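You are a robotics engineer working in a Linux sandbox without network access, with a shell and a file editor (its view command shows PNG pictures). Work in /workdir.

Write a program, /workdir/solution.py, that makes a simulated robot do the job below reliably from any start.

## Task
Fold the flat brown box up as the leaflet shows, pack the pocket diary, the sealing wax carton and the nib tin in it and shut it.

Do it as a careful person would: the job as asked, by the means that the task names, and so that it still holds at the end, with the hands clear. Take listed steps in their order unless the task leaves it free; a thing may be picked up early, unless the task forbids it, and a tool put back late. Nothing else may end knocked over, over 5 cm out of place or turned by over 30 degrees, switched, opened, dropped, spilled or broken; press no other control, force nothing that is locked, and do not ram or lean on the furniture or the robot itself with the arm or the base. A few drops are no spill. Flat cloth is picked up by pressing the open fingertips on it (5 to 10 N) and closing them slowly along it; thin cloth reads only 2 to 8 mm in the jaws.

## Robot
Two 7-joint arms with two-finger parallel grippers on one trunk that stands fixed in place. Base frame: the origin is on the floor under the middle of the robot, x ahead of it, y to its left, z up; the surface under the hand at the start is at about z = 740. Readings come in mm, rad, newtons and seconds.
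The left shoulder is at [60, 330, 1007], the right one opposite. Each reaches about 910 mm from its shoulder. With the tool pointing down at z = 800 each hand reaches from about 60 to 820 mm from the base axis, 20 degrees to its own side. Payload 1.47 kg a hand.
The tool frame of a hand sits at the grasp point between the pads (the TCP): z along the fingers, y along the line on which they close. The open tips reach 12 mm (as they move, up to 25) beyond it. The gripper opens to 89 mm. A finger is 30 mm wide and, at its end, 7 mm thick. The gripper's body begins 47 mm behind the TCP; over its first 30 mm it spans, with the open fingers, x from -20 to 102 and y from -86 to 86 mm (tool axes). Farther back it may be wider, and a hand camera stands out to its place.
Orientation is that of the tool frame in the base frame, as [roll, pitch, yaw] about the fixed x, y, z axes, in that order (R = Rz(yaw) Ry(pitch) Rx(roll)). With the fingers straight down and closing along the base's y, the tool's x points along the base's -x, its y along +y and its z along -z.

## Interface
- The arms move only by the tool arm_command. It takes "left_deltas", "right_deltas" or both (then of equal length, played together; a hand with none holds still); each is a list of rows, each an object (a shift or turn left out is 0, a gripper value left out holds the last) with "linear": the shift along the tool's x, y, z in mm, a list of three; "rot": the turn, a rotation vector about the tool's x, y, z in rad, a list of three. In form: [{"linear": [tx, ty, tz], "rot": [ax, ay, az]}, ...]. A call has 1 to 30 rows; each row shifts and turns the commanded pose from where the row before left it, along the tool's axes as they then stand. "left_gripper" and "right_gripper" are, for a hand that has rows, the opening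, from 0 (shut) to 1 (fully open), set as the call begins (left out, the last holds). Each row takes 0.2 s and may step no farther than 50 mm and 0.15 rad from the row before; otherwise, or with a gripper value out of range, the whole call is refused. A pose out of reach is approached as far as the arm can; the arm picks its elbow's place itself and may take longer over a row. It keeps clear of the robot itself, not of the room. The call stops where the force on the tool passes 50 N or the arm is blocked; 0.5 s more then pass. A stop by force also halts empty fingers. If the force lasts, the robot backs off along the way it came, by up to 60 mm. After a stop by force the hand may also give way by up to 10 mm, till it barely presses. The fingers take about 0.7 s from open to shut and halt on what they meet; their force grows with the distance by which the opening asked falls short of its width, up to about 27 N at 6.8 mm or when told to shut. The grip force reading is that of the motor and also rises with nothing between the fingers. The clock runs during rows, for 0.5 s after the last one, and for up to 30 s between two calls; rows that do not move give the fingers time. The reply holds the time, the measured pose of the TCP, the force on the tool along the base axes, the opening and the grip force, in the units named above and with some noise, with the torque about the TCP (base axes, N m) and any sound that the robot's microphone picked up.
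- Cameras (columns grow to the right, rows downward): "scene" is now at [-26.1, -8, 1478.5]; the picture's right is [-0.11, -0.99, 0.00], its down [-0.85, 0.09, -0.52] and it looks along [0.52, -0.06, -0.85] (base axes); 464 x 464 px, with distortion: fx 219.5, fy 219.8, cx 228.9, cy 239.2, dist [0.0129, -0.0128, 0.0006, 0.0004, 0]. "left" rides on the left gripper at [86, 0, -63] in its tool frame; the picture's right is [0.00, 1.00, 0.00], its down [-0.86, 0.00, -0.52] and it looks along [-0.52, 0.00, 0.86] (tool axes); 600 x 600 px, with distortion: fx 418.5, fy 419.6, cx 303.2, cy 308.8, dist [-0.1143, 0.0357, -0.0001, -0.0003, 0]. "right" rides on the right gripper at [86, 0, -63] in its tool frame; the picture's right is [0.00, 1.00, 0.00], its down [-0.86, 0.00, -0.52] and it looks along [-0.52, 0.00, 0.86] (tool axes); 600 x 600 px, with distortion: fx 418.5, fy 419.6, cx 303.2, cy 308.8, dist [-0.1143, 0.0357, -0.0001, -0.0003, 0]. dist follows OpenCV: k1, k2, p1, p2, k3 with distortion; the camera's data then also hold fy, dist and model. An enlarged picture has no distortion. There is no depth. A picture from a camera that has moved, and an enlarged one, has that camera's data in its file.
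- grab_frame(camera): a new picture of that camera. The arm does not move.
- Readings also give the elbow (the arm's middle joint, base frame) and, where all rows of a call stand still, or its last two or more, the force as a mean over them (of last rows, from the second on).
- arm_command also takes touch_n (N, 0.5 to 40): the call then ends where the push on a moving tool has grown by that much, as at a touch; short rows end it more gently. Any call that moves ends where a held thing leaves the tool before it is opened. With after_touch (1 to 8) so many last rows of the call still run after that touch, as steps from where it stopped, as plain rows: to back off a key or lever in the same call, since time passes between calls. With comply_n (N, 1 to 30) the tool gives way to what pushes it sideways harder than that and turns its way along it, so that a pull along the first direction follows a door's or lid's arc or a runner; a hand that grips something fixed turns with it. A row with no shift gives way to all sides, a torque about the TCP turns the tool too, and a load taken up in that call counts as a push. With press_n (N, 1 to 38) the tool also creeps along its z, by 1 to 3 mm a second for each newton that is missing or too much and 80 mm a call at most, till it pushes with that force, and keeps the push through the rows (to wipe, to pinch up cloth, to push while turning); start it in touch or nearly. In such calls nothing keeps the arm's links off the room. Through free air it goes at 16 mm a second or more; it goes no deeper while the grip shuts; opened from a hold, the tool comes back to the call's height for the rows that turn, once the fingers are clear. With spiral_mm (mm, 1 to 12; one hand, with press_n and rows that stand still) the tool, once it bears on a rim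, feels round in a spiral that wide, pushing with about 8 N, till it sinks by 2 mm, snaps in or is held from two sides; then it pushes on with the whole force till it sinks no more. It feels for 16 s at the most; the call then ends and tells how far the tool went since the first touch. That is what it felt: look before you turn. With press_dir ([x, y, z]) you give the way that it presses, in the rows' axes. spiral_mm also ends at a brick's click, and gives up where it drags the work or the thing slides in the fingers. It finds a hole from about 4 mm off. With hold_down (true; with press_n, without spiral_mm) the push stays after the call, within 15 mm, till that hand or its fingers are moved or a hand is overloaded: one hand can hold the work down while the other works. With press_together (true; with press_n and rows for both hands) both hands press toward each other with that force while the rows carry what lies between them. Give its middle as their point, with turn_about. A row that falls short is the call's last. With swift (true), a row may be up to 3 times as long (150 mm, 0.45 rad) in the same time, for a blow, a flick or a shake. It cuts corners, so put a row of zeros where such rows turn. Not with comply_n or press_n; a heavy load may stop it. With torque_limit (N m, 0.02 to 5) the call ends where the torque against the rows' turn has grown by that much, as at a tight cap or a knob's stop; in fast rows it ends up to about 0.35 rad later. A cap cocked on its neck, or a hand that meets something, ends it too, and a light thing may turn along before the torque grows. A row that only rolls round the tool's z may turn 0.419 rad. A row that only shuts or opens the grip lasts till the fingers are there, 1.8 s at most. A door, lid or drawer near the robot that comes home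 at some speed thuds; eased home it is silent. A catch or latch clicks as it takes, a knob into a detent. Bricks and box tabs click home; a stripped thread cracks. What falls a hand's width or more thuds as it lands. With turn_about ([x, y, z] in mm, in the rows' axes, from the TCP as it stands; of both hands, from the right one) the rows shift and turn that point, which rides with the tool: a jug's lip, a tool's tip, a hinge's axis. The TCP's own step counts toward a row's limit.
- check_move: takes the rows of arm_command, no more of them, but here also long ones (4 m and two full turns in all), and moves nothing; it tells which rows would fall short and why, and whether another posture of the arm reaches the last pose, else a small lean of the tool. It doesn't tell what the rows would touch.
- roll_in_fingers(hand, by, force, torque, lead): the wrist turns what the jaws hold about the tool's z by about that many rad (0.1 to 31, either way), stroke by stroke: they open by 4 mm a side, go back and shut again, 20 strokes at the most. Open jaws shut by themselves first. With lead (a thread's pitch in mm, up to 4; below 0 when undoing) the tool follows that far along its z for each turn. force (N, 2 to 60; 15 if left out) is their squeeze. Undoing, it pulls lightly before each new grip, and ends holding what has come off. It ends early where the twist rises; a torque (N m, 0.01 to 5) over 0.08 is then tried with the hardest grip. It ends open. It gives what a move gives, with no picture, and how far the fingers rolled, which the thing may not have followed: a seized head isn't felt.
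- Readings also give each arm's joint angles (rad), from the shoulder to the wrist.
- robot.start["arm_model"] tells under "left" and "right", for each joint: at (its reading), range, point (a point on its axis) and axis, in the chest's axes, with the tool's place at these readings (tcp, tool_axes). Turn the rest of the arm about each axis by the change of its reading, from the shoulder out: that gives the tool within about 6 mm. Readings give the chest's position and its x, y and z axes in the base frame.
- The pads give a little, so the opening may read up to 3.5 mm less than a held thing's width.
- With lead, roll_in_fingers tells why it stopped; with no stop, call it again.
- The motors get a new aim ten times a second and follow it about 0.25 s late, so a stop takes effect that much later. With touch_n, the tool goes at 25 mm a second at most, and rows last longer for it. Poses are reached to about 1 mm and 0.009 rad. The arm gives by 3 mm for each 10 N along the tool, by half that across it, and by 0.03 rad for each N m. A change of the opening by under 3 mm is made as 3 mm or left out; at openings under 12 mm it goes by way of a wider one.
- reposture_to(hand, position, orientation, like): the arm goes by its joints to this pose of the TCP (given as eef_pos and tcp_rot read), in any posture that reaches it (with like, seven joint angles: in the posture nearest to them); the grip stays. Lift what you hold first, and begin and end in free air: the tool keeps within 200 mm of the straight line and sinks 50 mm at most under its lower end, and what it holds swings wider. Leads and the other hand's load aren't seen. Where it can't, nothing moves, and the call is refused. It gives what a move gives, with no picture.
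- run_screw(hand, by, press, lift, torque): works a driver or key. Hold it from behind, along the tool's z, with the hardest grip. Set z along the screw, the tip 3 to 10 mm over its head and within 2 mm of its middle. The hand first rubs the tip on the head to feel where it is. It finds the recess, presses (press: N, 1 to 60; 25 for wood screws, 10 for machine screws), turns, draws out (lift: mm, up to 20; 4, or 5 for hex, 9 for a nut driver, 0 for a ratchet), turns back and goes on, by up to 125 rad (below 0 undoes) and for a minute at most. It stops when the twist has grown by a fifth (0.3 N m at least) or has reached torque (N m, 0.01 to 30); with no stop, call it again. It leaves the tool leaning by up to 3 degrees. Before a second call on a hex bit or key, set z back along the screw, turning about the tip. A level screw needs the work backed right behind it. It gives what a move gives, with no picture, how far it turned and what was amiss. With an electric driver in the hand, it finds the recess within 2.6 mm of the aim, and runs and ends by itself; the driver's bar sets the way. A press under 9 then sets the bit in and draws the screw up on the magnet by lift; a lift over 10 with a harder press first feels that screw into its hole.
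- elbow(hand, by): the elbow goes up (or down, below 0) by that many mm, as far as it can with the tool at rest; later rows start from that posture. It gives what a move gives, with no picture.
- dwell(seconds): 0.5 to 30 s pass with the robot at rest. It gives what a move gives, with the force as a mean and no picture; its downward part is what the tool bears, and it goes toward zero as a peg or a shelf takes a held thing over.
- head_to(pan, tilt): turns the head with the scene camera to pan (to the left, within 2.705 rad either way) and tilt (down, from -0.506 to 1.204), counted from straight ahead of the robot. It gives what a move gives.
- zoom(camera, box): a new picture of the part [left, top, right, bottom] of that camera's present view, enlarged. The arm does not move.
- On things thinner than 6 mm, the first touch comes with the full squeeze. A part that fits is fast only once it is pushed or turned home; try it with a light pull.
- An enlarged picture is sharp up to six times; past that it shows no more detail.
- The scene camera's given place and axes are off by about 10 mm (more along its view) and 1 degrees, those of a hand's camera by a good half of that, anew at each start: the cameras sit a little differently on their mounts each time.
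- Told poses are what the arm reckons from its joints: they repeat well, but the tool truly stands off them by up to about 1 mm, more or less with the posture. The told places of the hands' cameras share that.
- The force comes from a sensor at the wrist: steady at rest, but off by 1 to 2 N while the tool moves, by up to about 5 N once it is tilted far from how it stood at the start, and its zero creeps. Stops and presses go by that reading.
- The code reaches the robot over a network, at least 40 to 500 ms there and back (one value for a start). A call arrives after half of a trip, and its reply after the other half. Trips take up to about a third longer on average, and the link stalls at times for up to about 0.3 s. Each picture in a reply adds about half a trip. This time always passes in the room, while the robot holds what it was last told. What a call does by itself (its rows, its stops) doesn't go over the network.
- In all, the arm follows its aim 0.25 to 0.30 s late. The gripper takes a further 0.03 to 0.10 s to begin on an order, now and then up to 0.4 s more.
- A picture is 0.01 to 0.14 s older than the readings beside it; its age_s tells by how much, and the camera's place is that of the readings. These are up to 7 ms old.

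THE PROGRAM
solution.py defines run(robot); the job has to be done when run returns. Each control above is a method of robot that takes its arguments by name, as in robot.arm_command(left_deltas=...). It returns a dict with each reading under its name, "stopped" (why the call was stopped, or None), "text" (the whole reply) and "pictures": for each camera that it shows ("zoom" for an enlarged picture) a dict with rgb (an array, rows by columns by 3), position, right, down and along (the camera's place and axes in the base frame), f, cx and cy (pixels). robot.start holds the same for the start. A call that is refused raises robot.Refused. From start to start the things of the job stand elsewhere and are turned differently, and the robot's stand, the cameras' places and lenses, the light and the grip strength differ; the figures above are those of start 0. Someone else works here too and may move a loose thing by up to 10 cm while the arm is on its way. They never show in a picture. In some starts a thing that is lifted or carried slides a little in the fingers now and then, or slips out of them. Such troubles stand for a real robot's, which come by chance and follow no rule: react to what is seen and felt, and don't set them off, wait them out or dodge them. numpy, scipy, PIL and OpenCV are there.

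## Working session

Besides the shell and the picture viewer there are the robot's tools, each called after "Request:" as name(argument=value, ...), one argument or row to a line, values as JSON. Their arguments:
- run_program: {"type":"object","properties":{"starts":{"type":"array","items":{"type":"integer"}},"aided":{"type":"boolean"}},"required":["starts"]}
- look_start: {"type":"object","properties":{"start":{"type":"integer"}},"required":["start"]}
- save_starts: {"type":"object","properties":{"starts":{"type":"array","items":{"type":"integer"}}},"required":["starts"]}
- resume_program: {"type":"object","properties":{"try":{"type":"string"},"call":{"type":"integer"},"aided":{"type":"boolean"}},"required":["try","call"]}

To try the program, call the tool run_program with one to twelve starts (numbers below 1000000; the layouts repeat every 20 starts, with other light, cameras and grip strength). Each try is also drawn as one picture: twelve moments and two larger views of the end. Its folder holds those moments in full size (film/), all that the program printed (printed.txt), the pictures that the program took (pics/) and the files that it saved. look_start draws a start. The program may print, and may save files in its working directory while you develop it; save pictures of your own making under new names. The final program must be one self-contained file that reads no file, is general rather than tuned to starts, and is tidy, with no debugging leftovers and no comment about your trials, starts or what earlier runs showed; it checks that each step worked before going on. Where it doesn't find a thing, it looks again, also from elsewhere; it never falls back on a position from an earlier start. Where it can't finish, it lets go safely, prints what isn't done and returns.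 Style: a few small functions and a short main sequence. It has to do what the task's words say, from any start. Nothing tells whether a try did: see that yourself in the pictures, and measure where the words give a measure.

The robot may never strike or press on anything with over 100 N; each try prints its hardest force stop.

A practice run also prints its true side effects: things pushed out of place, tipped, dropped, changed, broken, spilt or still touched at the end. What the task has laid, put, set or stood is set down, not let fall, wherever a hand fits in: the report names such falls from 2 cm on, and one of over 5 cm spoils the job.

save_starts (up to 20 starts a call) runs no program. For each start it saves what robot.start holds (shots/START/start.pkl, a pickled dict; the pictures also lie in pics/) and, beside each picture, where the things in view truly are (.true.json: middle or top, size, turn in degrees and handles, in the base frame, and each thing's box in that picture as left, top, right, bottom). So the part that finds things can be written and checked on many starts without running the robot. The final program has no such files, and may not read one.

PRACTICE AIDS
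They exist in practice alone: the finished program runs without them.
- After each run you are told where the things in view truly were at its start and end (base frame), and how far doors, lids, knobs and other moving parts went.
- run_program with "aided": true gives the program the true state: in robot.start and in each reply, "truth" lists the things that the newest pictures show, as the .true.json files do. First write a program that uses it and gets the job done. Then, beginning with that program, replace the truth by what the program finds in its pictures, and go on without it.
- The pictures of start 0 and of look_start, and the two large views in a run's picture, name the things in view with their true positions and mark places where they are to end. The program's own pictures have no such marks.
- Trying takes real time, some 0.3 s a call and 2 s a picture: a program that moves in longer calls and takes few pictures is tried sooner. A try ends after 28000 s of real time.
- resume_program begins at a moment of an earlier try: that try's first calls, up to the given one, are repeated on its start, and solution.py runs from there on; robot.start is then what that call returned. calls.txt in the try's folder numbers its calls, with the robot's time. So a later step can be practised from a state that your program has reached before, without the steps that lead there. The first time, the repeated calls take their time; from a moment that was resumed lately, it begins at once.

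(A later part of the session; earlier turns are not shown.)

```bash
cd /workdir; ls; cat base.py; echo ------; cat steps.py; echo ------; cat body.py
```

```text
base.py
body.py
kin.py
mk
mont.py
pics
runs
shots
show_truth.py
solution.py
start0
steps.py
vt.py
import numpy as np, cv2, pickle, json
from scipy.spatial.transform import Rotation as Rot
from PIL import Image
np.set_printoptions(precision=1,suppress=True)
def unit(v):
    v=np.asarray(v,float); return v/np.linalg.norm(v)
def rz(a): return Rot.from_euler('z',a,degrees=True).as_matrix()
def sind(a): return np.sin(np.radians(a))
def cosd(a): return np.cos(np.radians(a))
DOWN=np.diag([1.,-1,-1])
def attitude(yaw,lx,ly):
    return Rot.from_rotvec([-ly,lx,0],degrees=True).as_matrix()@rz(yaw)@DOWN
SH={'left side':'Sf','right side':'Sn','front wall':'F','wall top':'T','inner wall':'I','back wall':'B','lid':'L','lid flap':'Fl','left lid wing':'Wf','right lid wing':'Wn','left front ear':'Eff','right front ear':'Efn','left back ear':'Ebf','right back ear':'Ebn'}
def tip(w,side=0,dy=0,dz=0):
    return np.array([0,side*(w/2+dy),np.sqrt(55**2-(w/2-8.9)**2)-54.3+dz])
class Bot:
    TIP=24.4
    def __init__(s,robot):
        s.r=robot; s.last=robot.start; s.o=None; s.sp=None; s.show=['left','right']
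        s.cmd={h:s.meas(h) for h in('left','right')}
    def meas(s,h):
        R=Rot.from_euler('xyz',s.last[h+'_tcp_rot']).as_matrix()
        p=np.array(s.last[h+'_eef_pos'],float)+R[:,2]*s.TIP
        up=-R[:,2]; ang=np.degrees(np.arccos(np.clip(up[2],-1,1))); l=up[:2]/max(np.hypot(*up[:2]),1e-9)*ang
        x=(attitude(0,*l)@DOWN).T@R[:,0]; yaw=np.degrees(np.arctan2(x[1],x[0]))
        q=np.degrees(s.last[h+'_joint angles']); d=p[:2]-[60,330 if h=='left' else -330]; az=np.degrees(np.arctan2(d[1],d[0]))
        guess=(360+az+q[6]+q[4]*0.5) if h=='left' else (az-q[6]-q[4]*0.5)
        if hasattr(s,'cmd'): guess=s.cmd[h][3]
        yaw+=360*round((guess-yaw)/360)
        return np.r_[p,yaw,l]
    def truebox(s,r=None):
        T={t['name']:t for t in (r or s.last)['truth']}
        b=T['flat brown box']; yaw=(b['yaw'])%360-180
        ys=[]
        for n,sg in(('front wall',1),('back wall',-1)):
            t=T.get('flat brown box '+n)
            if t: ys.append(np.degrees(np.arctan2(sg*t['axis'][1],sg*t['axis'][0])))
        if ys: yaw=(np.mean(ys)+yaw)/2
        s.setbox(b['centre'][0],b['centre'][1],yaw)
    def setbox(s,x,y,yaw):
        s.o=np.array([x,y,740.]); s.yaw=yaw; s.R=rz(yaw)
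    def W(s,p,yaw,lean=(0,0),off=(0,0,0)):
        a=np.r_[yaw+s.yaw, s.R[:2,:2]@np.asarray(lean,float)]
        return np.r_[s.o+s.R@np.asarray(p,float)-attitude(*a)@np.asarray(off,float), a]
    def pt(s,h,off):
        m=s.meas(h); return s.R.T@(m[:3]+attitude(*m[3:])@np.asarray(off,float)-s.o)
    def loc(s,h): return s.R.T@(s.meas(h)[:3]-s.o)
    def force(s,h): return s.R.T@np.array(s.last[h+'_wrist_force'])
    def state(s,tag=''):
        out=[]
        for t in s.last.get('truth',[]):
            n=t['name']
            if n=='flat brown box': out.insert(0,f"box{s.R.T@(np.array(t['centre'])-s.o)} y{t['yaw']:.0f} t{t['tilt']}")
            elif 'now' in t and abs(t['now'])>2.5: out.append(f"{SH[n[15:]]}={t['now']:.0f}")
        snd=[l for l in s.last['text'].split('\n') if l.strip() and not l.startswith(('stopped','left','right','chest','head','t:')) and 'of its own' not in l]
        print(f"{tag}",*[f"{h[0].upper()}{s.loc(h)}F{s.force(h)}w{s.last[h+'_width']}g{s.last[h+'_gripper_force']:.0f}s{s.sw(h):.0f}" for h in s.show],' '.join(out[:1]+sorted(out[1:])),*snd)
    def poses(s,h,path,step=40,turn=7.5):
        a=s.cmd[h]; out=[]
        for b in path:
            d=b-a
            n=int(max(1,np.ceil(np.linalg.norm(d[:3])/step),np.ceil((abs(d[3])+np.hypot(*d[4:]))/turn)))
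            out+=[a+d*(i+1)/n for i in range(n)]; a=b
        return out
    def rows(s,a,poses):
        out=[]
        for b in poses:
            A,B=attitude(*a[3:]),attitude(*b[3:])
            out.append({'linear':(A.T@(b[:3]-a[:3]-(B[:,2]-A[:,2])*s.TIP)).tolist(),'rot':Rot.from_matrix(A.T@B).as_rotvec().tolist()}); a=b
        return out
    def go(s,h,path,grip=None,step=40,**kw):
        return s.both({h:s.poses(h,path,step)},{h:grip},**kw)
    def go2(s,L,R,step=40,gl=None,gr=None,**kw):
        return s.both({'left':s.poses('left',L,step),'right':s.poses('right',R,step)},{'left':gl,'right':gr},**kw)
    def both(s,P,grip,**kw):
        n=max(map(len,P.values())); P={h:p+[p[-1]]*(n-len(p)) for h,p in P.items()}
        for i in range(0,n,30):
            a={}
            for h in P:
                a[h+'_deltas']=s.rows(s.cmd[h],P[h][i:i+30])
                if grip.get(h) is not None: a[h+'_gripper']=grip[h]
            s.last=s.r.arm_command(**a,**{k:v for k,v in kw.items() if k!='nocheck'})
            for h in P:
                s.cmd[h]=P[h][i:i+30][-1]
                m=s.meas(h); err=np.linalg.norm(m[:3]-s.cmd[h][:3]); ea=np.abs(m[3:]-s.cmd[h][3:]).max()
                if s.last['stopped'] or 'press_n' in kw or 'comply_n' in kw: s.cmd[h]=m
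                elif kw.get('nocheck'): pass
                elif (err>5 or ea>3) and np.linalg.norm(s.last[h+'_wrist_force'])<3:
                    print('SHORT',h,m-s.cmd[h],s.last[h+'_joint angles'],s.r.check_move(**{h+'_deltas':s.rows(m,[s.cmd[h]])})['text'][:300]); s.cmd[h]=m
            if s.last['stopped'] and 'held thing' in s.last['stopped']:
                row=int(s.last['stopped'].split()[3].strip(':')) if 'in row' in s.last['stopped'] else 30
                print('(left the tool)',row)
                return s.both({h:s.poses(h,P[h][min(i+row-1,n-1):]) for h in P},grip,**kw)
            if s.last['stopped']:
                if 'touch_n' not in kw or 'changed by as much' not in s.last['stopped']: print('STOP',s.last['stopped'])
                break
        return s.last
    def look(s,tag='',at=(0,-30,30),w=230):
        if s.sp is None: s.sp=s.r.start['pictures'].get('scene') or s.r.grab_frame(camera='scene')['pictures']['scene']
        pic=s.sp
        d=s.o+s.R@np.array(at)-pic['position']; z=d@pic['along']
        u,v=pic['cx']+pic['f']*(d@pic['right'])/z,pic['cy']+pic['f']*(d@pic['down'])/z
        w=w*pic['f']/z
        r=s.r.zoom(camera='scene',box=[int(u-w),int(v-w),int(u+w),int(v+w)])
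        s.last=dict(s.last,truth=r.get('truth',[])); s.state(tag)
        return r
    def hold(s,h,p,yaw,lean,n=20,z0=12):
        s.go(h,[s.W((p[0],p[1],z0),yaw,lean)])
        s.go(h,[s.W((p[0],p[1],-20),yaw,lean)],touch_n=3,step=2)
        for f in ([n] if n<=20 else [n*0.6,n]):
            s.go(h,[s.cmd[h]]*4,press_n=f,hold_down=True,press_dir=(attitude(*s.cmd[h][3:]).T@[0,0,-1]).tolist())
    def ang(s,n):
        for t in s.last['truth']:
            if SH.get(t['name'][15:])==n: return t['now']
    def dir(s,h,v): return (attitude(*s.cmd[h][3:]).T@s.R@unit(v)).tolist()
    def rel(s,h,d): return s.cmd[h]+np.r_[s.R@np.asarray(d,float),0,0,0]
    def sw(s,h):
        S=np.array([60,330 if h=='left' else -330,1007]); u=unit(s.meas(h)[:3]+attitude(*s.meas(h)[3:])@[0,0,-271]-S)
        up=unit([0,0,1]-u*u[2]); out=np.cross(u,up)*(1 if h=='right' else -1); e=np.array(s.last[h+'_elbow'])-S
        return np.degrees(np.arctan2(e@out,e@up))
    def repose(s,h,pose,like):
        R=attitude(*pose[3:])
        s.last=s.r.reposture_to(hand=h,position=(pose[:3]-R[:,2]*s.TIP).tolist(),orientation=Rot.from_matrix(R).as_euler('xyz').tolist(),like=like)
        s.cmd[h]=np.array(pose,float); print('repose',h,s.last['stopped'],s.meas(h)-pose,s.last[h+'_joint angles'],s.sw(h))
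    def post(s,h,pose):
        d=pose[:2]-[60,330 if h=='left' else -330]; az=np.arctan2(d[1],d[0]); y=np.radians(pose[3])
        like=[az-1.1,0.75,1.2,2.1,-0.85,1.0,az-y+0.6] if h=='right' else [-az-0.85,0.85,1.05,1.8,-0.75,1.05,y-2*np.pi-az+0.5]
        s.repose(h,pose,like)
------
YAW={'left':270,'right':90}
def lift_off(b,k,z=70,slow=False):
    if slow: b.go(k,[b.rel(k,(0,0,24))],step=3,nocheck=1)
    b.go(k,[b.rel(k,(0,0,z))],nocheck=1); b.cmd[k]=b.meas(k)
def precrease(b,s,zc,top=48):
    W=b.W; h,k=('right','left')[::s]; yaw=YAW[h]
    w=60; Y=-20; lean=(4*s,0)
    sd=int(np.sign(s*(rz(yaw)@DOWN)[0,1])); off=tip(w,sd)
    P=lambda x,z:W((s*x,Y,z),yaw,lean,off)
    b.both({k:b.poses(k,[W((-s*103,Y,70),YAW[k],(-5*s,0))]),h:b.poses(h,[P(146,70)])},{k:0,h:w/88.8})
    b.hold(k,(-s*103,Y),YAW[k],(-5*s,0),20,z0=15); b.look('hold')
    b.go(h,[P(146,8)])
    b.go(h,[P(146,-10)],touch_n=2,step=2); z0=b.pt(h,off)[2]-0.3
    x=130-zc*0.3
    b.go(h,[P(x,z0)],step=6); b.state('push')
    x-=np.clip(8-s*b.force(h)[0],-5,5)*0.8
    b.go(h,[P(x,z0)],step=6); b.state('push')
    r=x+91.5
    arc=lambda t:P(r*cosd(t)-zc*sind(t)-91.5,z0+r*sind(t)+zc*cosd(t)-zc)
    b.go(h,[arc(t) for t in np.arange(0,top+.1,3)[1:]]); b.state(f'top')
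    b.last=b.r.dwell(seconds=5)
    b.go(h,[arc(t) for t in np.arange(top,14,-3)[1:]]); b.state('down')
    b.go(h,[b.rel(h,(s*25,0,0))],step=8); b.state('free')
    b.go(h,[b.rel(h,(s*10,0,30))])
    lift_off(b,k,50,True); b.look('end')
def push(b,s):
    W=b.W; h,k=('right','left')[::s]; yaw=YAW[h]
    w=45; Y=-20; lean=(4*s,0)
    sd=int(np.sign(s*(rz(yaw)@DOWN)[0,1])); off=tip(w,sd)
    P=lambda x,z:W((s*x,Y,z),yaw,lean,off)
    b.both({k:b.poses(k,[W((-s*45,Y,70),YAW[k],(-22*s,0))]),h:b.poses(h,[P(146,70)])},{k:0,h:w/88.8})
    b.hold(k,(-s*45,Y),YAW[k],(-22*s,0),22,z0=15); b.look('hold')
    b.go(h,[P(146,2)])
    for pts in (((36,2),(28,9)),((20,16),(10,22)),((0,24),(-12,24)),((-26,19),)):
        b.go(h,[P(90+x,z) for x,z in pts],step=5); b.state(f'{pts[-1]}')
    b.last=b.r.dwell(seconds=3)
    b.go(h,[P(85,28),P(112,28),P(115,80)],step=12); lift_off(b,k); b.look('end')
def ears(b,e,end=113):
    W=b.W; h,k=('left','right')[::e]; Y={'left':360,'right':0}
    def P(s,a,z,R=37): return W((s*(95-R*sind(a)),e*(93.3+R*cosd(a)),z),Y[h])
    b.both({k:b.poses(k,[W((0,-e*55,80),Y[k])]),h:b.poses(h,[P(-1,-55,80,45)])},{k:50/88.8,h:0})
    b.hold(k,(0,-e*55),Y[k],(0,0),14,z0=15); b.look('hold')
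    for s in (-1,1):
        b.go(h,[P(s,-55,80,45),P(s,-55,9,45)])
        for a0,a1 in ((-40,10),(20,60),(70,end)):
            b.go(h,[P(s,a,9) for a in np.linspace(a0,a1,6)]); b.state(f'a{a1}')
        b.last=b.r.dwell(seconds=1.5)
        b.go(h,[P(s,a,9) for a in np.linspace(end,40,5)]+[P(s,35,80)]); b.look('back')
    lift_off(b,k); b.look('end')
def ready(b):
    b.repose('right',np.array([480,-330,950,90,0,0.]),[-1.2,0.7,1.6,2.2,-0.6,1.2,-1])
    b.repose('left',np.array([400,50,950,270,0,0.]),[-0.5,0.6,1.4,2.1,-0.6,1.2,-0.4])
def turn(p,c,a):
    d=np.asarray(p,float)-c; return c+np.array([d[0],d[1]*cosd(a)-d[2]*sind(a),d[1]*sind(a)+d[2]*cosd(a)])
def front_crease(b,top=48):
    W=b.W; h,k='right','left'
    b.post(h,W((97,-35,110),90,(0,-25)))
    b.go2([W((0,108,80),360,(0,20))],[W((97,-35,70),90,(0,-25))],gl=0,gr=45/88.8)
    b.hold(k,(0,108),360,(0,20),20,z0=15); b.look('hold')
    b.go(h,[W((97,-35,22),90,(0,-25))]); b.go(h,[b.cmd[h]]*2,grip=0); b.state('grip')
    c=np.array([0,96.5,1.5]); arc=lambda a:W(turn((93,-35,22),c,-a),90,(0,a-25))
    b.go(h,[arc(a) for a in np.arange(0,top+1,4)]); b.last=b.r.dwell(seconds=4); b.look('top')
    b.go(h,[arc(a) for a in np.arange(top,13,-4)]); b.state('down')
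    lift_off(b,k,50,True); b.state('off')
    b.go(h,[arc(a) for a in (12,8,4,0)]); b.state('down')
    b.go(h,[b.cmd[h]]*2,grip=45/88.8); b.go(h,[W((95,-50,80),90,(0,-25))]); b.look('end')
def front_roll(b):
    W=b.W; h,k='left','right'; P=lambda y,z:W((0,y,z),360)
    b.go(h,[P(215,80)],grip=0)
    b.post(k,W((0,-55,100),0,(0,-25))); b.go(k,[b.cmd[k]],grip=0)
    b.hold(k,(0,-55),0,(0,-25),24,z0=15); b.look('hold')
    b.go(h,[P(212,2)])
    for a in (30,45,60,75,90):
        b.go(h,[P(96.5+96*cosd(a)+13,max(2,96*sind(a)-24))],step=8); b.state(f'a{a}')
    for y,z in ((95,70),(82,66),(70,58),(62,48),(58,38),(58,28),(62,18),(68,10),(76,6),(80,6)):
        b.go(h,[P(y,z)],step=5); b.look(f'{y},{z}') if z in(48,18) else b.state(f'{y},{z}')
    b.go(h,[P(60,10),P(55,70)]); b.look('back')
def seat(b):
    W=b.W; h='left'
    b.go(h,[W((0,93,70),360)]); b.go(h,[W((0,91,56),360)]*2,grip=0)
    b.go(h,[W((0,91,30),360)],touch_n=4,step=2); b.state('touch')
    for f in (12,25):
        b.go(h,[b.cmd[h]]*4,press_n=f); b.state(f'press{f}')
    lift_off(b,h,30); b.look('seated')
def back_crease(b,top=60):
    W=b.W; h,k='left','right'
    b.go(k,[b.cmd[k]]*2,grip=45/88.8); b.go(k,[W((95,-50,90),90,(0,-25))])
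    b.go2([W((0,93,110),360),W((-91.5,30,110),270,(0,20)),W((-91.5,10,75),270,(0,40))],[W((12,-110,90),90,(0,-35))],gl=36/88.8,gr=0)
    b.hold(k,(12,-110),90,(0,-35),20,z0=26); b.look('hold')
    g=(-91.5,-15,24)
    b.go(h,[W(g,270,(0,40))]); b.go(h,[b.cmd[h]]*2,grip=0); b.state('grip')
    c=np.array([0,-96.5,1.5]); arc=lambda a:W(turn(g,c,a),270,(0,40-a))
    b.go(h,[arc(a) for a in np.arange(0,top+1,4)]); b.last=b.r.dwell(seconds=4); b.look('top')
    b.go(h,[arc(a) for a in np.arange(top,23,-4)]); b.state('down')
    b.go(k,[b.rel(k,(0,-10,24))],step=3,nocheck=1); b.go(k,[b.rel(k,(0,-40,120))],nocheck=1); b.cmd[k]=b.meas(k)
    b.go(h,[arc(a) for a in (20,16,12,8,4,0)]); b.look('end')
def lid(b,beta,x,s,n=0,yaw=0,tw=0):
    return b.W((x,-96.5-s*cosd(beta)+n*sind(beta),1.5+s*sind(beta)+n*cosd(beta)),yaw,(0,beta+tw-90))
def back_up(b,beta=22):
    k='right'
    b.go(k,[b.W((0,-330,260),45,(0,-45)),lid(b,beta,0,285)],grip=70/88.8); b.look('before',at=(0,-150,50),w=300)
    b.go(k,[lid(b,beta,0,233)]); b.go(k,[b.cmd[k]]*2,grip=0); b.state('grip')
    b.go(k,[lid(b,a,0,233) for a in np.arange(beta,91,4)]+[lid(b,91,0,233)]); b.last=b.r.dwell(seconds=8); b.look('up',at=(0,-100,100),w=300)
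    b.go(k,[lid(b,a,0,233) for a in np.arange(88,43,-4)]); b.state('back')
    b.go(k,[b.cmd[k]]*2,grip=70/88.8); b.go(k,[lid(b,44,0,285)]); b.look('end',at=(0,-150,50),w=300)
def wing_twist(b,s,beta=37,top=78):
    k='right'; P=lambda a,u:lid(b,beta,s*(86.5+20*cosd(a)),u,20*sind(a),s*a)
    b.go(k,[P(0,285)],grip=60/88.8); b.go(k,[P(0,191)]); b.go(k,[b.cmd[k]]*2,grip=0); b.state('grip')
    b.go(k,[P(a,191) for a in np.arange(0,top+1,6)]); b.last=b.r.dwell(seconds=3); b.look('top',at=(0,-150,80),w=300)
    b.go(k,[P(a,191) for a in np.arange(top,37,-6)]); b.go(k,[b.cmd[k]]*2,grip=25/88.8); b.go(k,[P(42,285)]); b.look('end',at=(0,-150,80),w=300)
def flap_twist(b,beta=37,top=110):
    k='right'; P=lambda a,u=7,be=beta:lid(b,be,0,226+u*cosd(a),u*sind(a),0,a)
    b.go(k,[P(0,60)],grip=60/88.8); b.go(k,[P(0)]); b.go(k,[b.cmd[k]]*2,grip=0); b.state('grip')
    b.go(k,[P(a) for a in np.arange(0,top+1,5)]); b.last=b.r.dwell(seconds=3); b.look('top',at=(0,-150,80),w=300)
    b.go(k,[P(a) for a in np.arange(top,59,-5)]); b.go(k,[b.cmd[k]]*2,grip=30/88.8); b.go(k,[P(60,70)]); b.look('end',at=(0,-150,80),w=300)
def lid_down(b,beta=37,u=85):
    W=b.W; h='left'
    b.go(h,[b.cmd[h]]*2,grip=36/88.8,nocheck=1); b.go(h,[W((-91.5,10,90),270,(0,40))],nocheck=1); b.cmd[h]=b.meas(h)
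    b.go('right',[W((150,-300,220),0,(0,-15))],grip=0)
    P=lambda a,n=0:W((0,-96.5-u*cosd(a)+n*sind(a),1.5+u*sind(a)+n*cosd(a)),360,(0,35))
    b.go(h,[W((-40,-60,140),330,(0,35)),P(beta,45)],grip=0); b.state('above')
    b.go(h,[P(beta,8)]+[P(a,8) for a in np.arange(beta,4,-4)],step=10); b.state('down')
    b.hold(h,(0,-96.5-u),360,(0,35),20,z0=14); b.look('hold',at=(0,-150,50),w=300)
def flatten(b,s,Y=-250,end=168):
    W=b.W; k='right'; P=lambda x,z:W((s*(x+16),Y,z),0,(0,-15))
    b.go(k,[P(125,90),P(125,8)])
    b.go(k,[P(86.5+36*cosd(a)+1.5,36*sind(a)-14) for a in (45,60,75,90)],step=6); b.state('90')
    for aa in ((105,120),(135,150),(160,end)):
        b.go(k,[P(86.5+27*cosd(a)+1.5*sind(a)-2*sind(a),1.5+27*sind(a)-1.5*cosd(a)+2*cosd(a)) for a in aa],step=5); b.state(f'{aa[-1]}')
    b.last=b.r.dwell(seconds=2)
    b.go(k,[P(62,18),P(85,32),P(100,40),P(100,90)],step=10,nocheck=1); b.look('end',at=(0,-150,50),w=300)
def shut(b,beta=28):
    W=b.W; h,k='left','right'; LK=dict(at=(0,-40,80),w=260)
    b.go2([W((0,84,75),360,(0,54))],[W((0,-360,150),0,(0,-55))],gl=0,gr=0)
    b.hold(h,(0,84),360,(0,54),18,z0=60); b.look('hold',**LK)
    def back(be,n,u,l): return W((0,-96.5-u*cosd(be)+n*sind(be),1.5+u*sind(be)+n*cosd(be)),0,(0,l))
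    def top(e,n,r,l): return W((0,-96.5+r*cosd(e)-n*sind(e),44.5+r*sind(e)+n*cosd(e)),0,(0,l))
    b.go(k,[back(beta,-35,270,-55),back(beta,-35,200,-55)]); b.state('under')
    b.go(k,[back(a,-14,200,np.interp(a,(40,90),(-55,-30))) for a in np.arange(beta,91,4)],step=15); b.state('up')
    for e0,e1 in ((90,42),(40,24)):
        b.go(k,[top(e,np.interp(e,(24,75,90),(3,6,9)),np.interp(e,(24,90),(110,155)),np.interp(e,(24,90),(-20,-30))) for e in np.arange(e0,e1-1,-2)],step=15); b.look(f'e{e1}',**LK)
    b.go(h,[b.rel(h,(0,14,14))],step=3,nocheck=1); b.go(h,[b.rel(h,(0,60,30))],nocheck=1); b.cmd[h]=b.meas(h)
    sd=-int(np.sign((rz(360)@DOWN)[1,1])); w=35
    P=lambda y,z,l:W((0,y,z),360,(0,l),tip(w,sd))
    b.go(h,[P(130,150,24)],grip=w/88.8); b.go(h,[P(68,130,24),P(68,96,24)],step=10); b.look('claw',**LK)
    b.go(k,[W((0,-40,130),0,(0,-20)),W((0,-135,80),0,(0,-20)),W((0,-125,32),0,(0,-20)),W((0,-107,32),0,(0,-20))]); b.look('stop',**LK)
    for y,z,l in ((62,91,28),(56,86,33),(49,80,38),(48,74,34),(49,69,30)):
        b.go(h,[P(y,z,l)],step=4); b.state(f'{y},{z}')
    b.look('in',**LK)
    b.go(h,[P(49,68,5),P(49,100,5)],step=10); b.look('free',**LK)
    b.go(h,[W((0,60,90),360)],grip=0); b.go(h,[W((0,60,44),360)],step=4); b.look('pressed',**LK)
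    b.last=b.r.dwell(seconds=5)
    b.go2([W((0,60,150),360)],[W((0,-135,40),0,(0,-20)),W((0,-200,150),0,(0,-20))]); b.look('off',**LK)
    for i in range(2):
        b.last=b.r.dwell(seconds=15); b.look('later',**LK)
------
def run(robot):
    b=Bot(robot); b.setbox(415,-196,-5); b.truebox(); b.show=['left']; b.look('s'); W=b.W; h,k='left','right'; LK=dict(at=(0,-40,80),w=260)
    sd=-int(np.sign((rz(360)@DOWN)[1,1])); w=35
    P=lambda y,z,l:W((0,y,z),360,(0,l),tip(w,sd))
    for y,z,l in ((53,65,22),(56,60,14),(58,54,4),(58,49,-4),(58,45,-9)):
        b.go(h,[P(y,z,l)],step=4); b.state(f'{y},{z}')
    b.last=b.r.dwell(seconds=3)
    b.go(h,[P(58,60,-9)],step=3); b.look('off',**LK)
    b.go2([W((0,60,150),360)],[W((0,-135,40),0,(0,-20)),W((0,-200,150),0,(0,-20))]); b.look('off',**LK)
    for i in range(2):
        b.last=b.r.dwell(seconds=30); b.look('later',**LK)
```

Request:
resume_program(
  try="033_start0",
  call=295,
  aided=true,
)

```text
start 0: the program ran to its end; ended at 622 s after 17 calls; force stops 0; side effects: none; picture: runs/034_start0/film.png
truly, at the start (base frame, mm): flat brown box middle [409.0, -195.0, 741.0], turned 173.0 degrees; pocket diary middle [463.0, 251.0, 752.0], turned -21.0 degrees; flat brown box inside top [409.0, -197.0, 743.0], turned 173.0 degrees; sealing wax carton middle [436.0, 181.0, 752.0], turned -21.0 degrees; nib tin middle [411.0, 117.0, 752.0], turned -21.0 degrees; order tray middle [437.0, 184.0, 745.0], turned -21.0 degrees; green cloth middle [673.0, 250.0, 761.0], its own corners [[708.0, 166.0, 763.0], [581.0, 206.0, 743.0], [641.0, 226.0, 783.0], [766.0, 237.0, 741.0]], 30% lying open; flat brown box left side middle [522.0, -210.0, 741.0], turned to 0.0 degrees (shut 90.0, open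 0.0); flat brown box front wall middle [424.0, -78.0, 741.0], turned to -0.0 degrees (shut 90.0, open 0.0); flat brown box right side middle [297.0, -181.0, 741.0], turned to 0.0 degrees (shut 90.0, open 0.0); flat brown box back wall middle [394.0, -313.0, 741.0], turned to -0.0 degrees (shut 90.0, open 0.0); flat brown box wall top middle [428.0, -53.0, 741.0], turned to 0.0 degrees (shut 90.0, open 0.0); flat brown box left front ear middle [537.0, -90.0, 741.0], turned to -0.0 degrees (shut 90.0, open 0.0); flat brown box inner wall middle [431.0, -29.0, 741.0], turned to 0.0 degrees (shut 90.0, open 0.0); flat brown box left back ear middle [506.0, -326.0, 741.0], turned to 0.0 degrees (shut 90.0, open 0.0); flat brown box right front ear middle [313.0, -62.0, 741.0], turned to -0.0 degrees (shut 90.0, open 0.0)
truly, at the end (base frame, mm): flat brown box middle [420.0, -200.0, 741.0], turned 176.0 degrees; pocket diary middle [463.0, 251.0, 752.0], turned -21.0 degrees; flat brown box inside top [419.0, -202.0, 743.0], turned 176.0 degrees; sealing wax carton middle [436.0, 181.0, 752.0], turned -21.0 degrees; nib tin middle [411.0, 117.0, 752.0], turned -21.0 degrees; flat brown box wall top middle [426.0, -106.0, 785.0], turned to 85.1 degrees (shut 90.0, open 0.0); flat brown box lid middle [419.0, -207.0, 783.0], turned to 93.5 degrees (shut 90.0, open 0.0); flat brown box lid flap middle [425.0, -115.0, 765.0], turned to 86.0 degrees (shut 90.0, open 0.0); flat brown box inner wall middle [425.0, -110.0, 764.0], turned to 93.9 degrees (shut 90.0, open 0.0); flat brown box front wall middle [426.0, -103.0, 763.0], turned to 89.3 degrees (shut 90.0, open 0.0); flat brown box right front ear middle [361.0, -102.0, 763.0], turned to 89.5 degrees (shut 90.0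, open 0.0); flat brown box left lid wing middle [505.0, -210.0, 767.0], turned to 92.8 degrees (shut 90.0, open 0.0); flat brown box right lid wing middle [333.0, -198.0, 767.0], turned to 92.1 degrees (shut 90.0, open 0.0); flat brown box left side middle [511.0, -206.0, 763.0], turned to 89.2 degrees (shut 90.0, open 0.0); flat brown box right side middle [328.0, -194.0, 763.0], turned to 89.2 degrees (shut 90.0, open 0.0); flat brown box back wall middle [413.0, -297.0, 763.0], turned to 87.1 degrees (shut 90.0, open 0.0)
truly, parts that move: flat brown box left side turns from 90 (shut) to 0 (open) degrees: 0 at the start, 0 to 89.2 on the way, 89.2 at the end; flat brown box front wall turns from 90 (shut) to 0 (open) degrees: -0 at the start, -0 to 90.6 on the way, 89.3 at the end; flat brown box right side turns from 90 (shut) to 0 (open) degrees: 0 at the start, 0 to 89.5 on the way, 89.2 at the end; flat brown box back wall turns from 90 (shut) to 0 (open) degrees: -0 at the start, -0 to 90.6 on the way, 87.1 at the end; flat brown box wall top turns from 90 (shut) to 0 (open) degrees: 0 at the start, 0 to 85.1 on the way, 85.1 at the end; flat brown box left front ear turns from 90 (shut) to 0 (open) degrees: -0 at the start, -0 to -0 on the way, -0 at the end; flat brown box inner wall turns from 90 (shut) to 0 (open) degrees: 0 at the start, 0 to 93.9 on the way, 93.9 at the end; flat brown box left back ear turns from 90 (shut) to 0 (open) degrees: 0 at the start, 0 to 90 on the way, 89.4 at the end
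s L[ 1.6 66.4 60.1]F[-0.1  3.8  0.4]w36.4g3s25 box[0. 0. 1.] y176 t0 B=90 Ebf=90 Ebn=90 Efn=90 F=89 Fl=107 I=94 L=80 T=85 Wf=93 Wn=92
53,65 L[ 0.3 69.  58.7]F[0.4 2.8 0.3]w36.4g4s20 box[-0.1  1.   1. ] y176 t0 B=90 Ebf=90 Ebn=90 Efn=90 F=89 Fl=100 I=94 L=82 T=85 Wf=93 Wn=92
56,60 L[-0.8 71.4 56. ]F[-0.1  1.3  0.6]w35.6g2s17 box[-1.1  1.9  1. ] y176 t0 B=90 Ebf=90 Ebn=90 Efn=90 F=89 Fl=93 I=94 L=84 T=85 Wf=93 Wn=92
(left the tool) 2
58,54 L[ 0.4 74.9 53.1]F[-0.1 -0.  -0.6]w34.8g0s16 box[-0.4  5.   1. ] y176 t0 B=87 Ebf=89 Ebn=89 Efn=90 F=89 Fl=88 I=94 L=90 T=85 Wf=93 Wn=92
58,49 L[-0.3 75.6 51.2]F[-0.3  0.2  0.4]w34.8g0s16 box[-0.4  5.   1. ] y176 t0 B=87 Ebf=89 Ebn=89 Efn=90 F=89 Fl=87 I=94 L=92 T=85 Wf=93 Wn=92
58,45 L[-0.4 75.7 48.3]F[-0.3  0.9  0. ]w34.8g0s16 box[-0.4  5.   1. ] y176 t0 B=87 Ebf=89 Ebn=89 Efn=90 F=89 Fl=86 I=94 L=94 T=85 Wf=93 Wn=92
off L[ 0.1 75.1 64. ]F[ 0.2  0.3 -1.2]w34.8g0s15 box[-0.4  5.   1. ] y176 t0 B=87 Ebf=89 Ebn=89 Efn=90 F=89 Fl=86 I=94 L=94 T=85 Wf=93 Wn=92
off L[  0.1  60.4 150.3]F[ 0.1  0.5 -0.8]w34.8g0s14 box[-0.4  5.   1. ] y176 t0 B=87 Efn=90 F=89 Fl=86 I=94 L=94 Sf=89 Sn=89 T=85 Wf=93 Wn=92
later L[  0.2  60.2 150.2]F[ 0.2  0.3 -0.8]w34.8g0s14 box[-0.4  5.   1. ] y176 t0 B=87 Efn=90 F=89 Fl=86 I=94 L=94 Sf=89 Sn=89 T=85 Wf=93 Wn=92
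later L[  0.1  60.2 150.2]F[ 0.1  0.3 -0.9]w34.8g0s14 box[-0.4  5.   1. ] y176 t0 B=87 Efn=90 F=89 Fl=86 I=94 L=94 Sf=89 Sn=89 T=85 Wf=93 Wn=92
```

View /workdir/runs/034_start0/film.png

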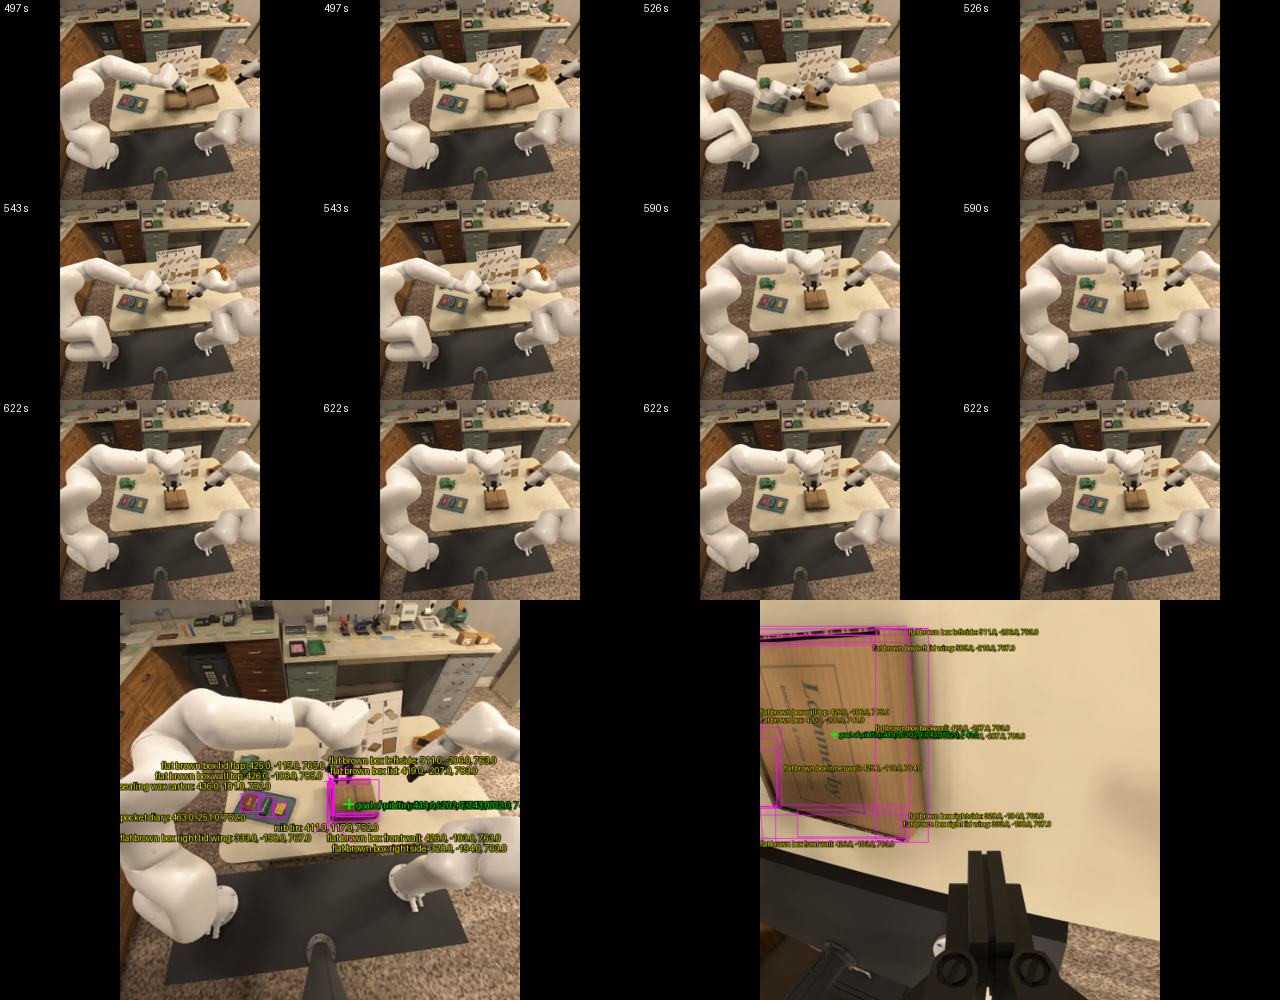

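```bash
cd /workdir; ls runs/034_start0 runs/034_start0/pics runs/034_start0/film; cat runs/034_start0/calls.txt | tail -20; sed -n '/^def run/,$p' runs/026_start0/solution.py; sed -n '/^def roll/,/^def /p' runs/026_start0/solution.py;  sed -n '/^def run/,$p' runs/027_start0/solution.py
```

```text
runs/034_start0:
calls.txt
film
film.png
pics
printed.txt
solution.py

runs/034_start0/film:
00_497s.png
01_497s.png
02_526s.png
03_526s.png
04_543s.png
05_543s.png
06_590s.png
07_590s.png
08_622s.png
09_622s.png
10_622s.png
11_622s.png

runs/034_start0/pics:
354_zoom.json
354_zoom.png
355_scene.json
355_scene.png
356_zoom.json
356_zoom.png
365_zoom.json
365_zoom.png
367_zoom.json
367_zoom.png
370_zoom.json
370_zoom.png
373_zoom.json
373_zoom.png
293 540.8 s arm_command
294 542.0 s arm_command
295 542.3 s zoom
296 542.9 s grab_frame
297 543.4 s zoom
298 544.8 s arm_command
299 546.1 s arm_command
300 547.3 s arm_command
301 548.4 s arm_command
302 549.7 s arm_command
303 550.7 s arm_command
304 554.6 s dwell
305 556.5 s arm_command
306 556.8 s zoom
307 558.8 s arm_command
308 559.2 s zoom
309 590.2 s dwell
310 590.5 s zoom
311 621.5 s dwell
312 621.9 s zoom
def run(robot):
    b=Bot(robot); b.setbox(415,-196,-5); b.look('s'); b.truebox(); b.look('s')
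    roll(b)
def roll(b,X=0):
    W=b.W; h,k='left','right'
    sd=-int(np.sign((rz(360)@DOWN)[1,1]))
    P=lambda y,z,w=0,l=0:W((X,y,z),360,(0,l),tip(w,sd))
    b.go(h,[P(215,80)],grip=0)
    b.go(h,[P(212,3)])
    b.go(h,[P(96.5+96*cosd(a)+13,max(3,96*sind(a)-24)) for a in (30,45,60,75,90)],step=10); b.state('up')
    for y,z,l in ((92,70,0),(83,64,0),(74,61,-3),(66,54,-6),(60,45,-10),(59,42,-12)):
        b.go(h,[P(y,z,0,l)],step=5); b.state(f'{y},{z}')
    for w in (14,24,34,44,54):
        b.go(h,[P(59,42,w,-12)],grip=w/88.8); b.state(f'w{w}')
    b.look('mid')
    for y,z,w in ((58,34,54),(60,28,46),(63,23,38),(68,18,31),(74,14,24),(81,12,17),(88,11,12)):
        b.go(h,[P(y,z,w)]*2,step=5,grip=w/88.8); b.state(f'{y},{z}')
    b.go(h,[b.cmd[h]]*3,grip=0); b.look('pinch')
    b.go(h,[b.cmd[h]]*3,grip=30/88.8); b.look('open')
def run(robot):
def run(robot):
    b=Bot(robot); b.setbox(415,-196,-5); b.truebox(); b.show=['left']; b.look('s')
    W=b.W; h,k='left','right'; X=0
    sd=-int(np.sign((rz(360)@DOWN)[1,1]))
    P=lambda y,z,w=0,l=0:W((X,y,z),360,(0,l),tip(w,sd))
    for y,z,w in ((66,14,36),(67,8,33),(70,6,30)):
        b.go(h,[P(y,z,w)]*2,step=5,grip=w/88.8,nocheck=1); b.state(f'{y},{z}')
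    b.go(h,[P(72,6,26)]*3,grip=0,nocheck=1); b.state('pinch')
    for y,z in ((76,6),(80,6),(84,7),(88,8),(92,9)):
        w=b.last['left_width']
        b.go(h,[P(y,z,w)]*2,nocheck=1); b.state(f'{y},{z}')
        if b.last['left_width']<11: break
    b.look('pinch')
    b.go(h,[P(80,9,30)]*3,grip=30/88.8,nocheck=1); b.look('open')
```

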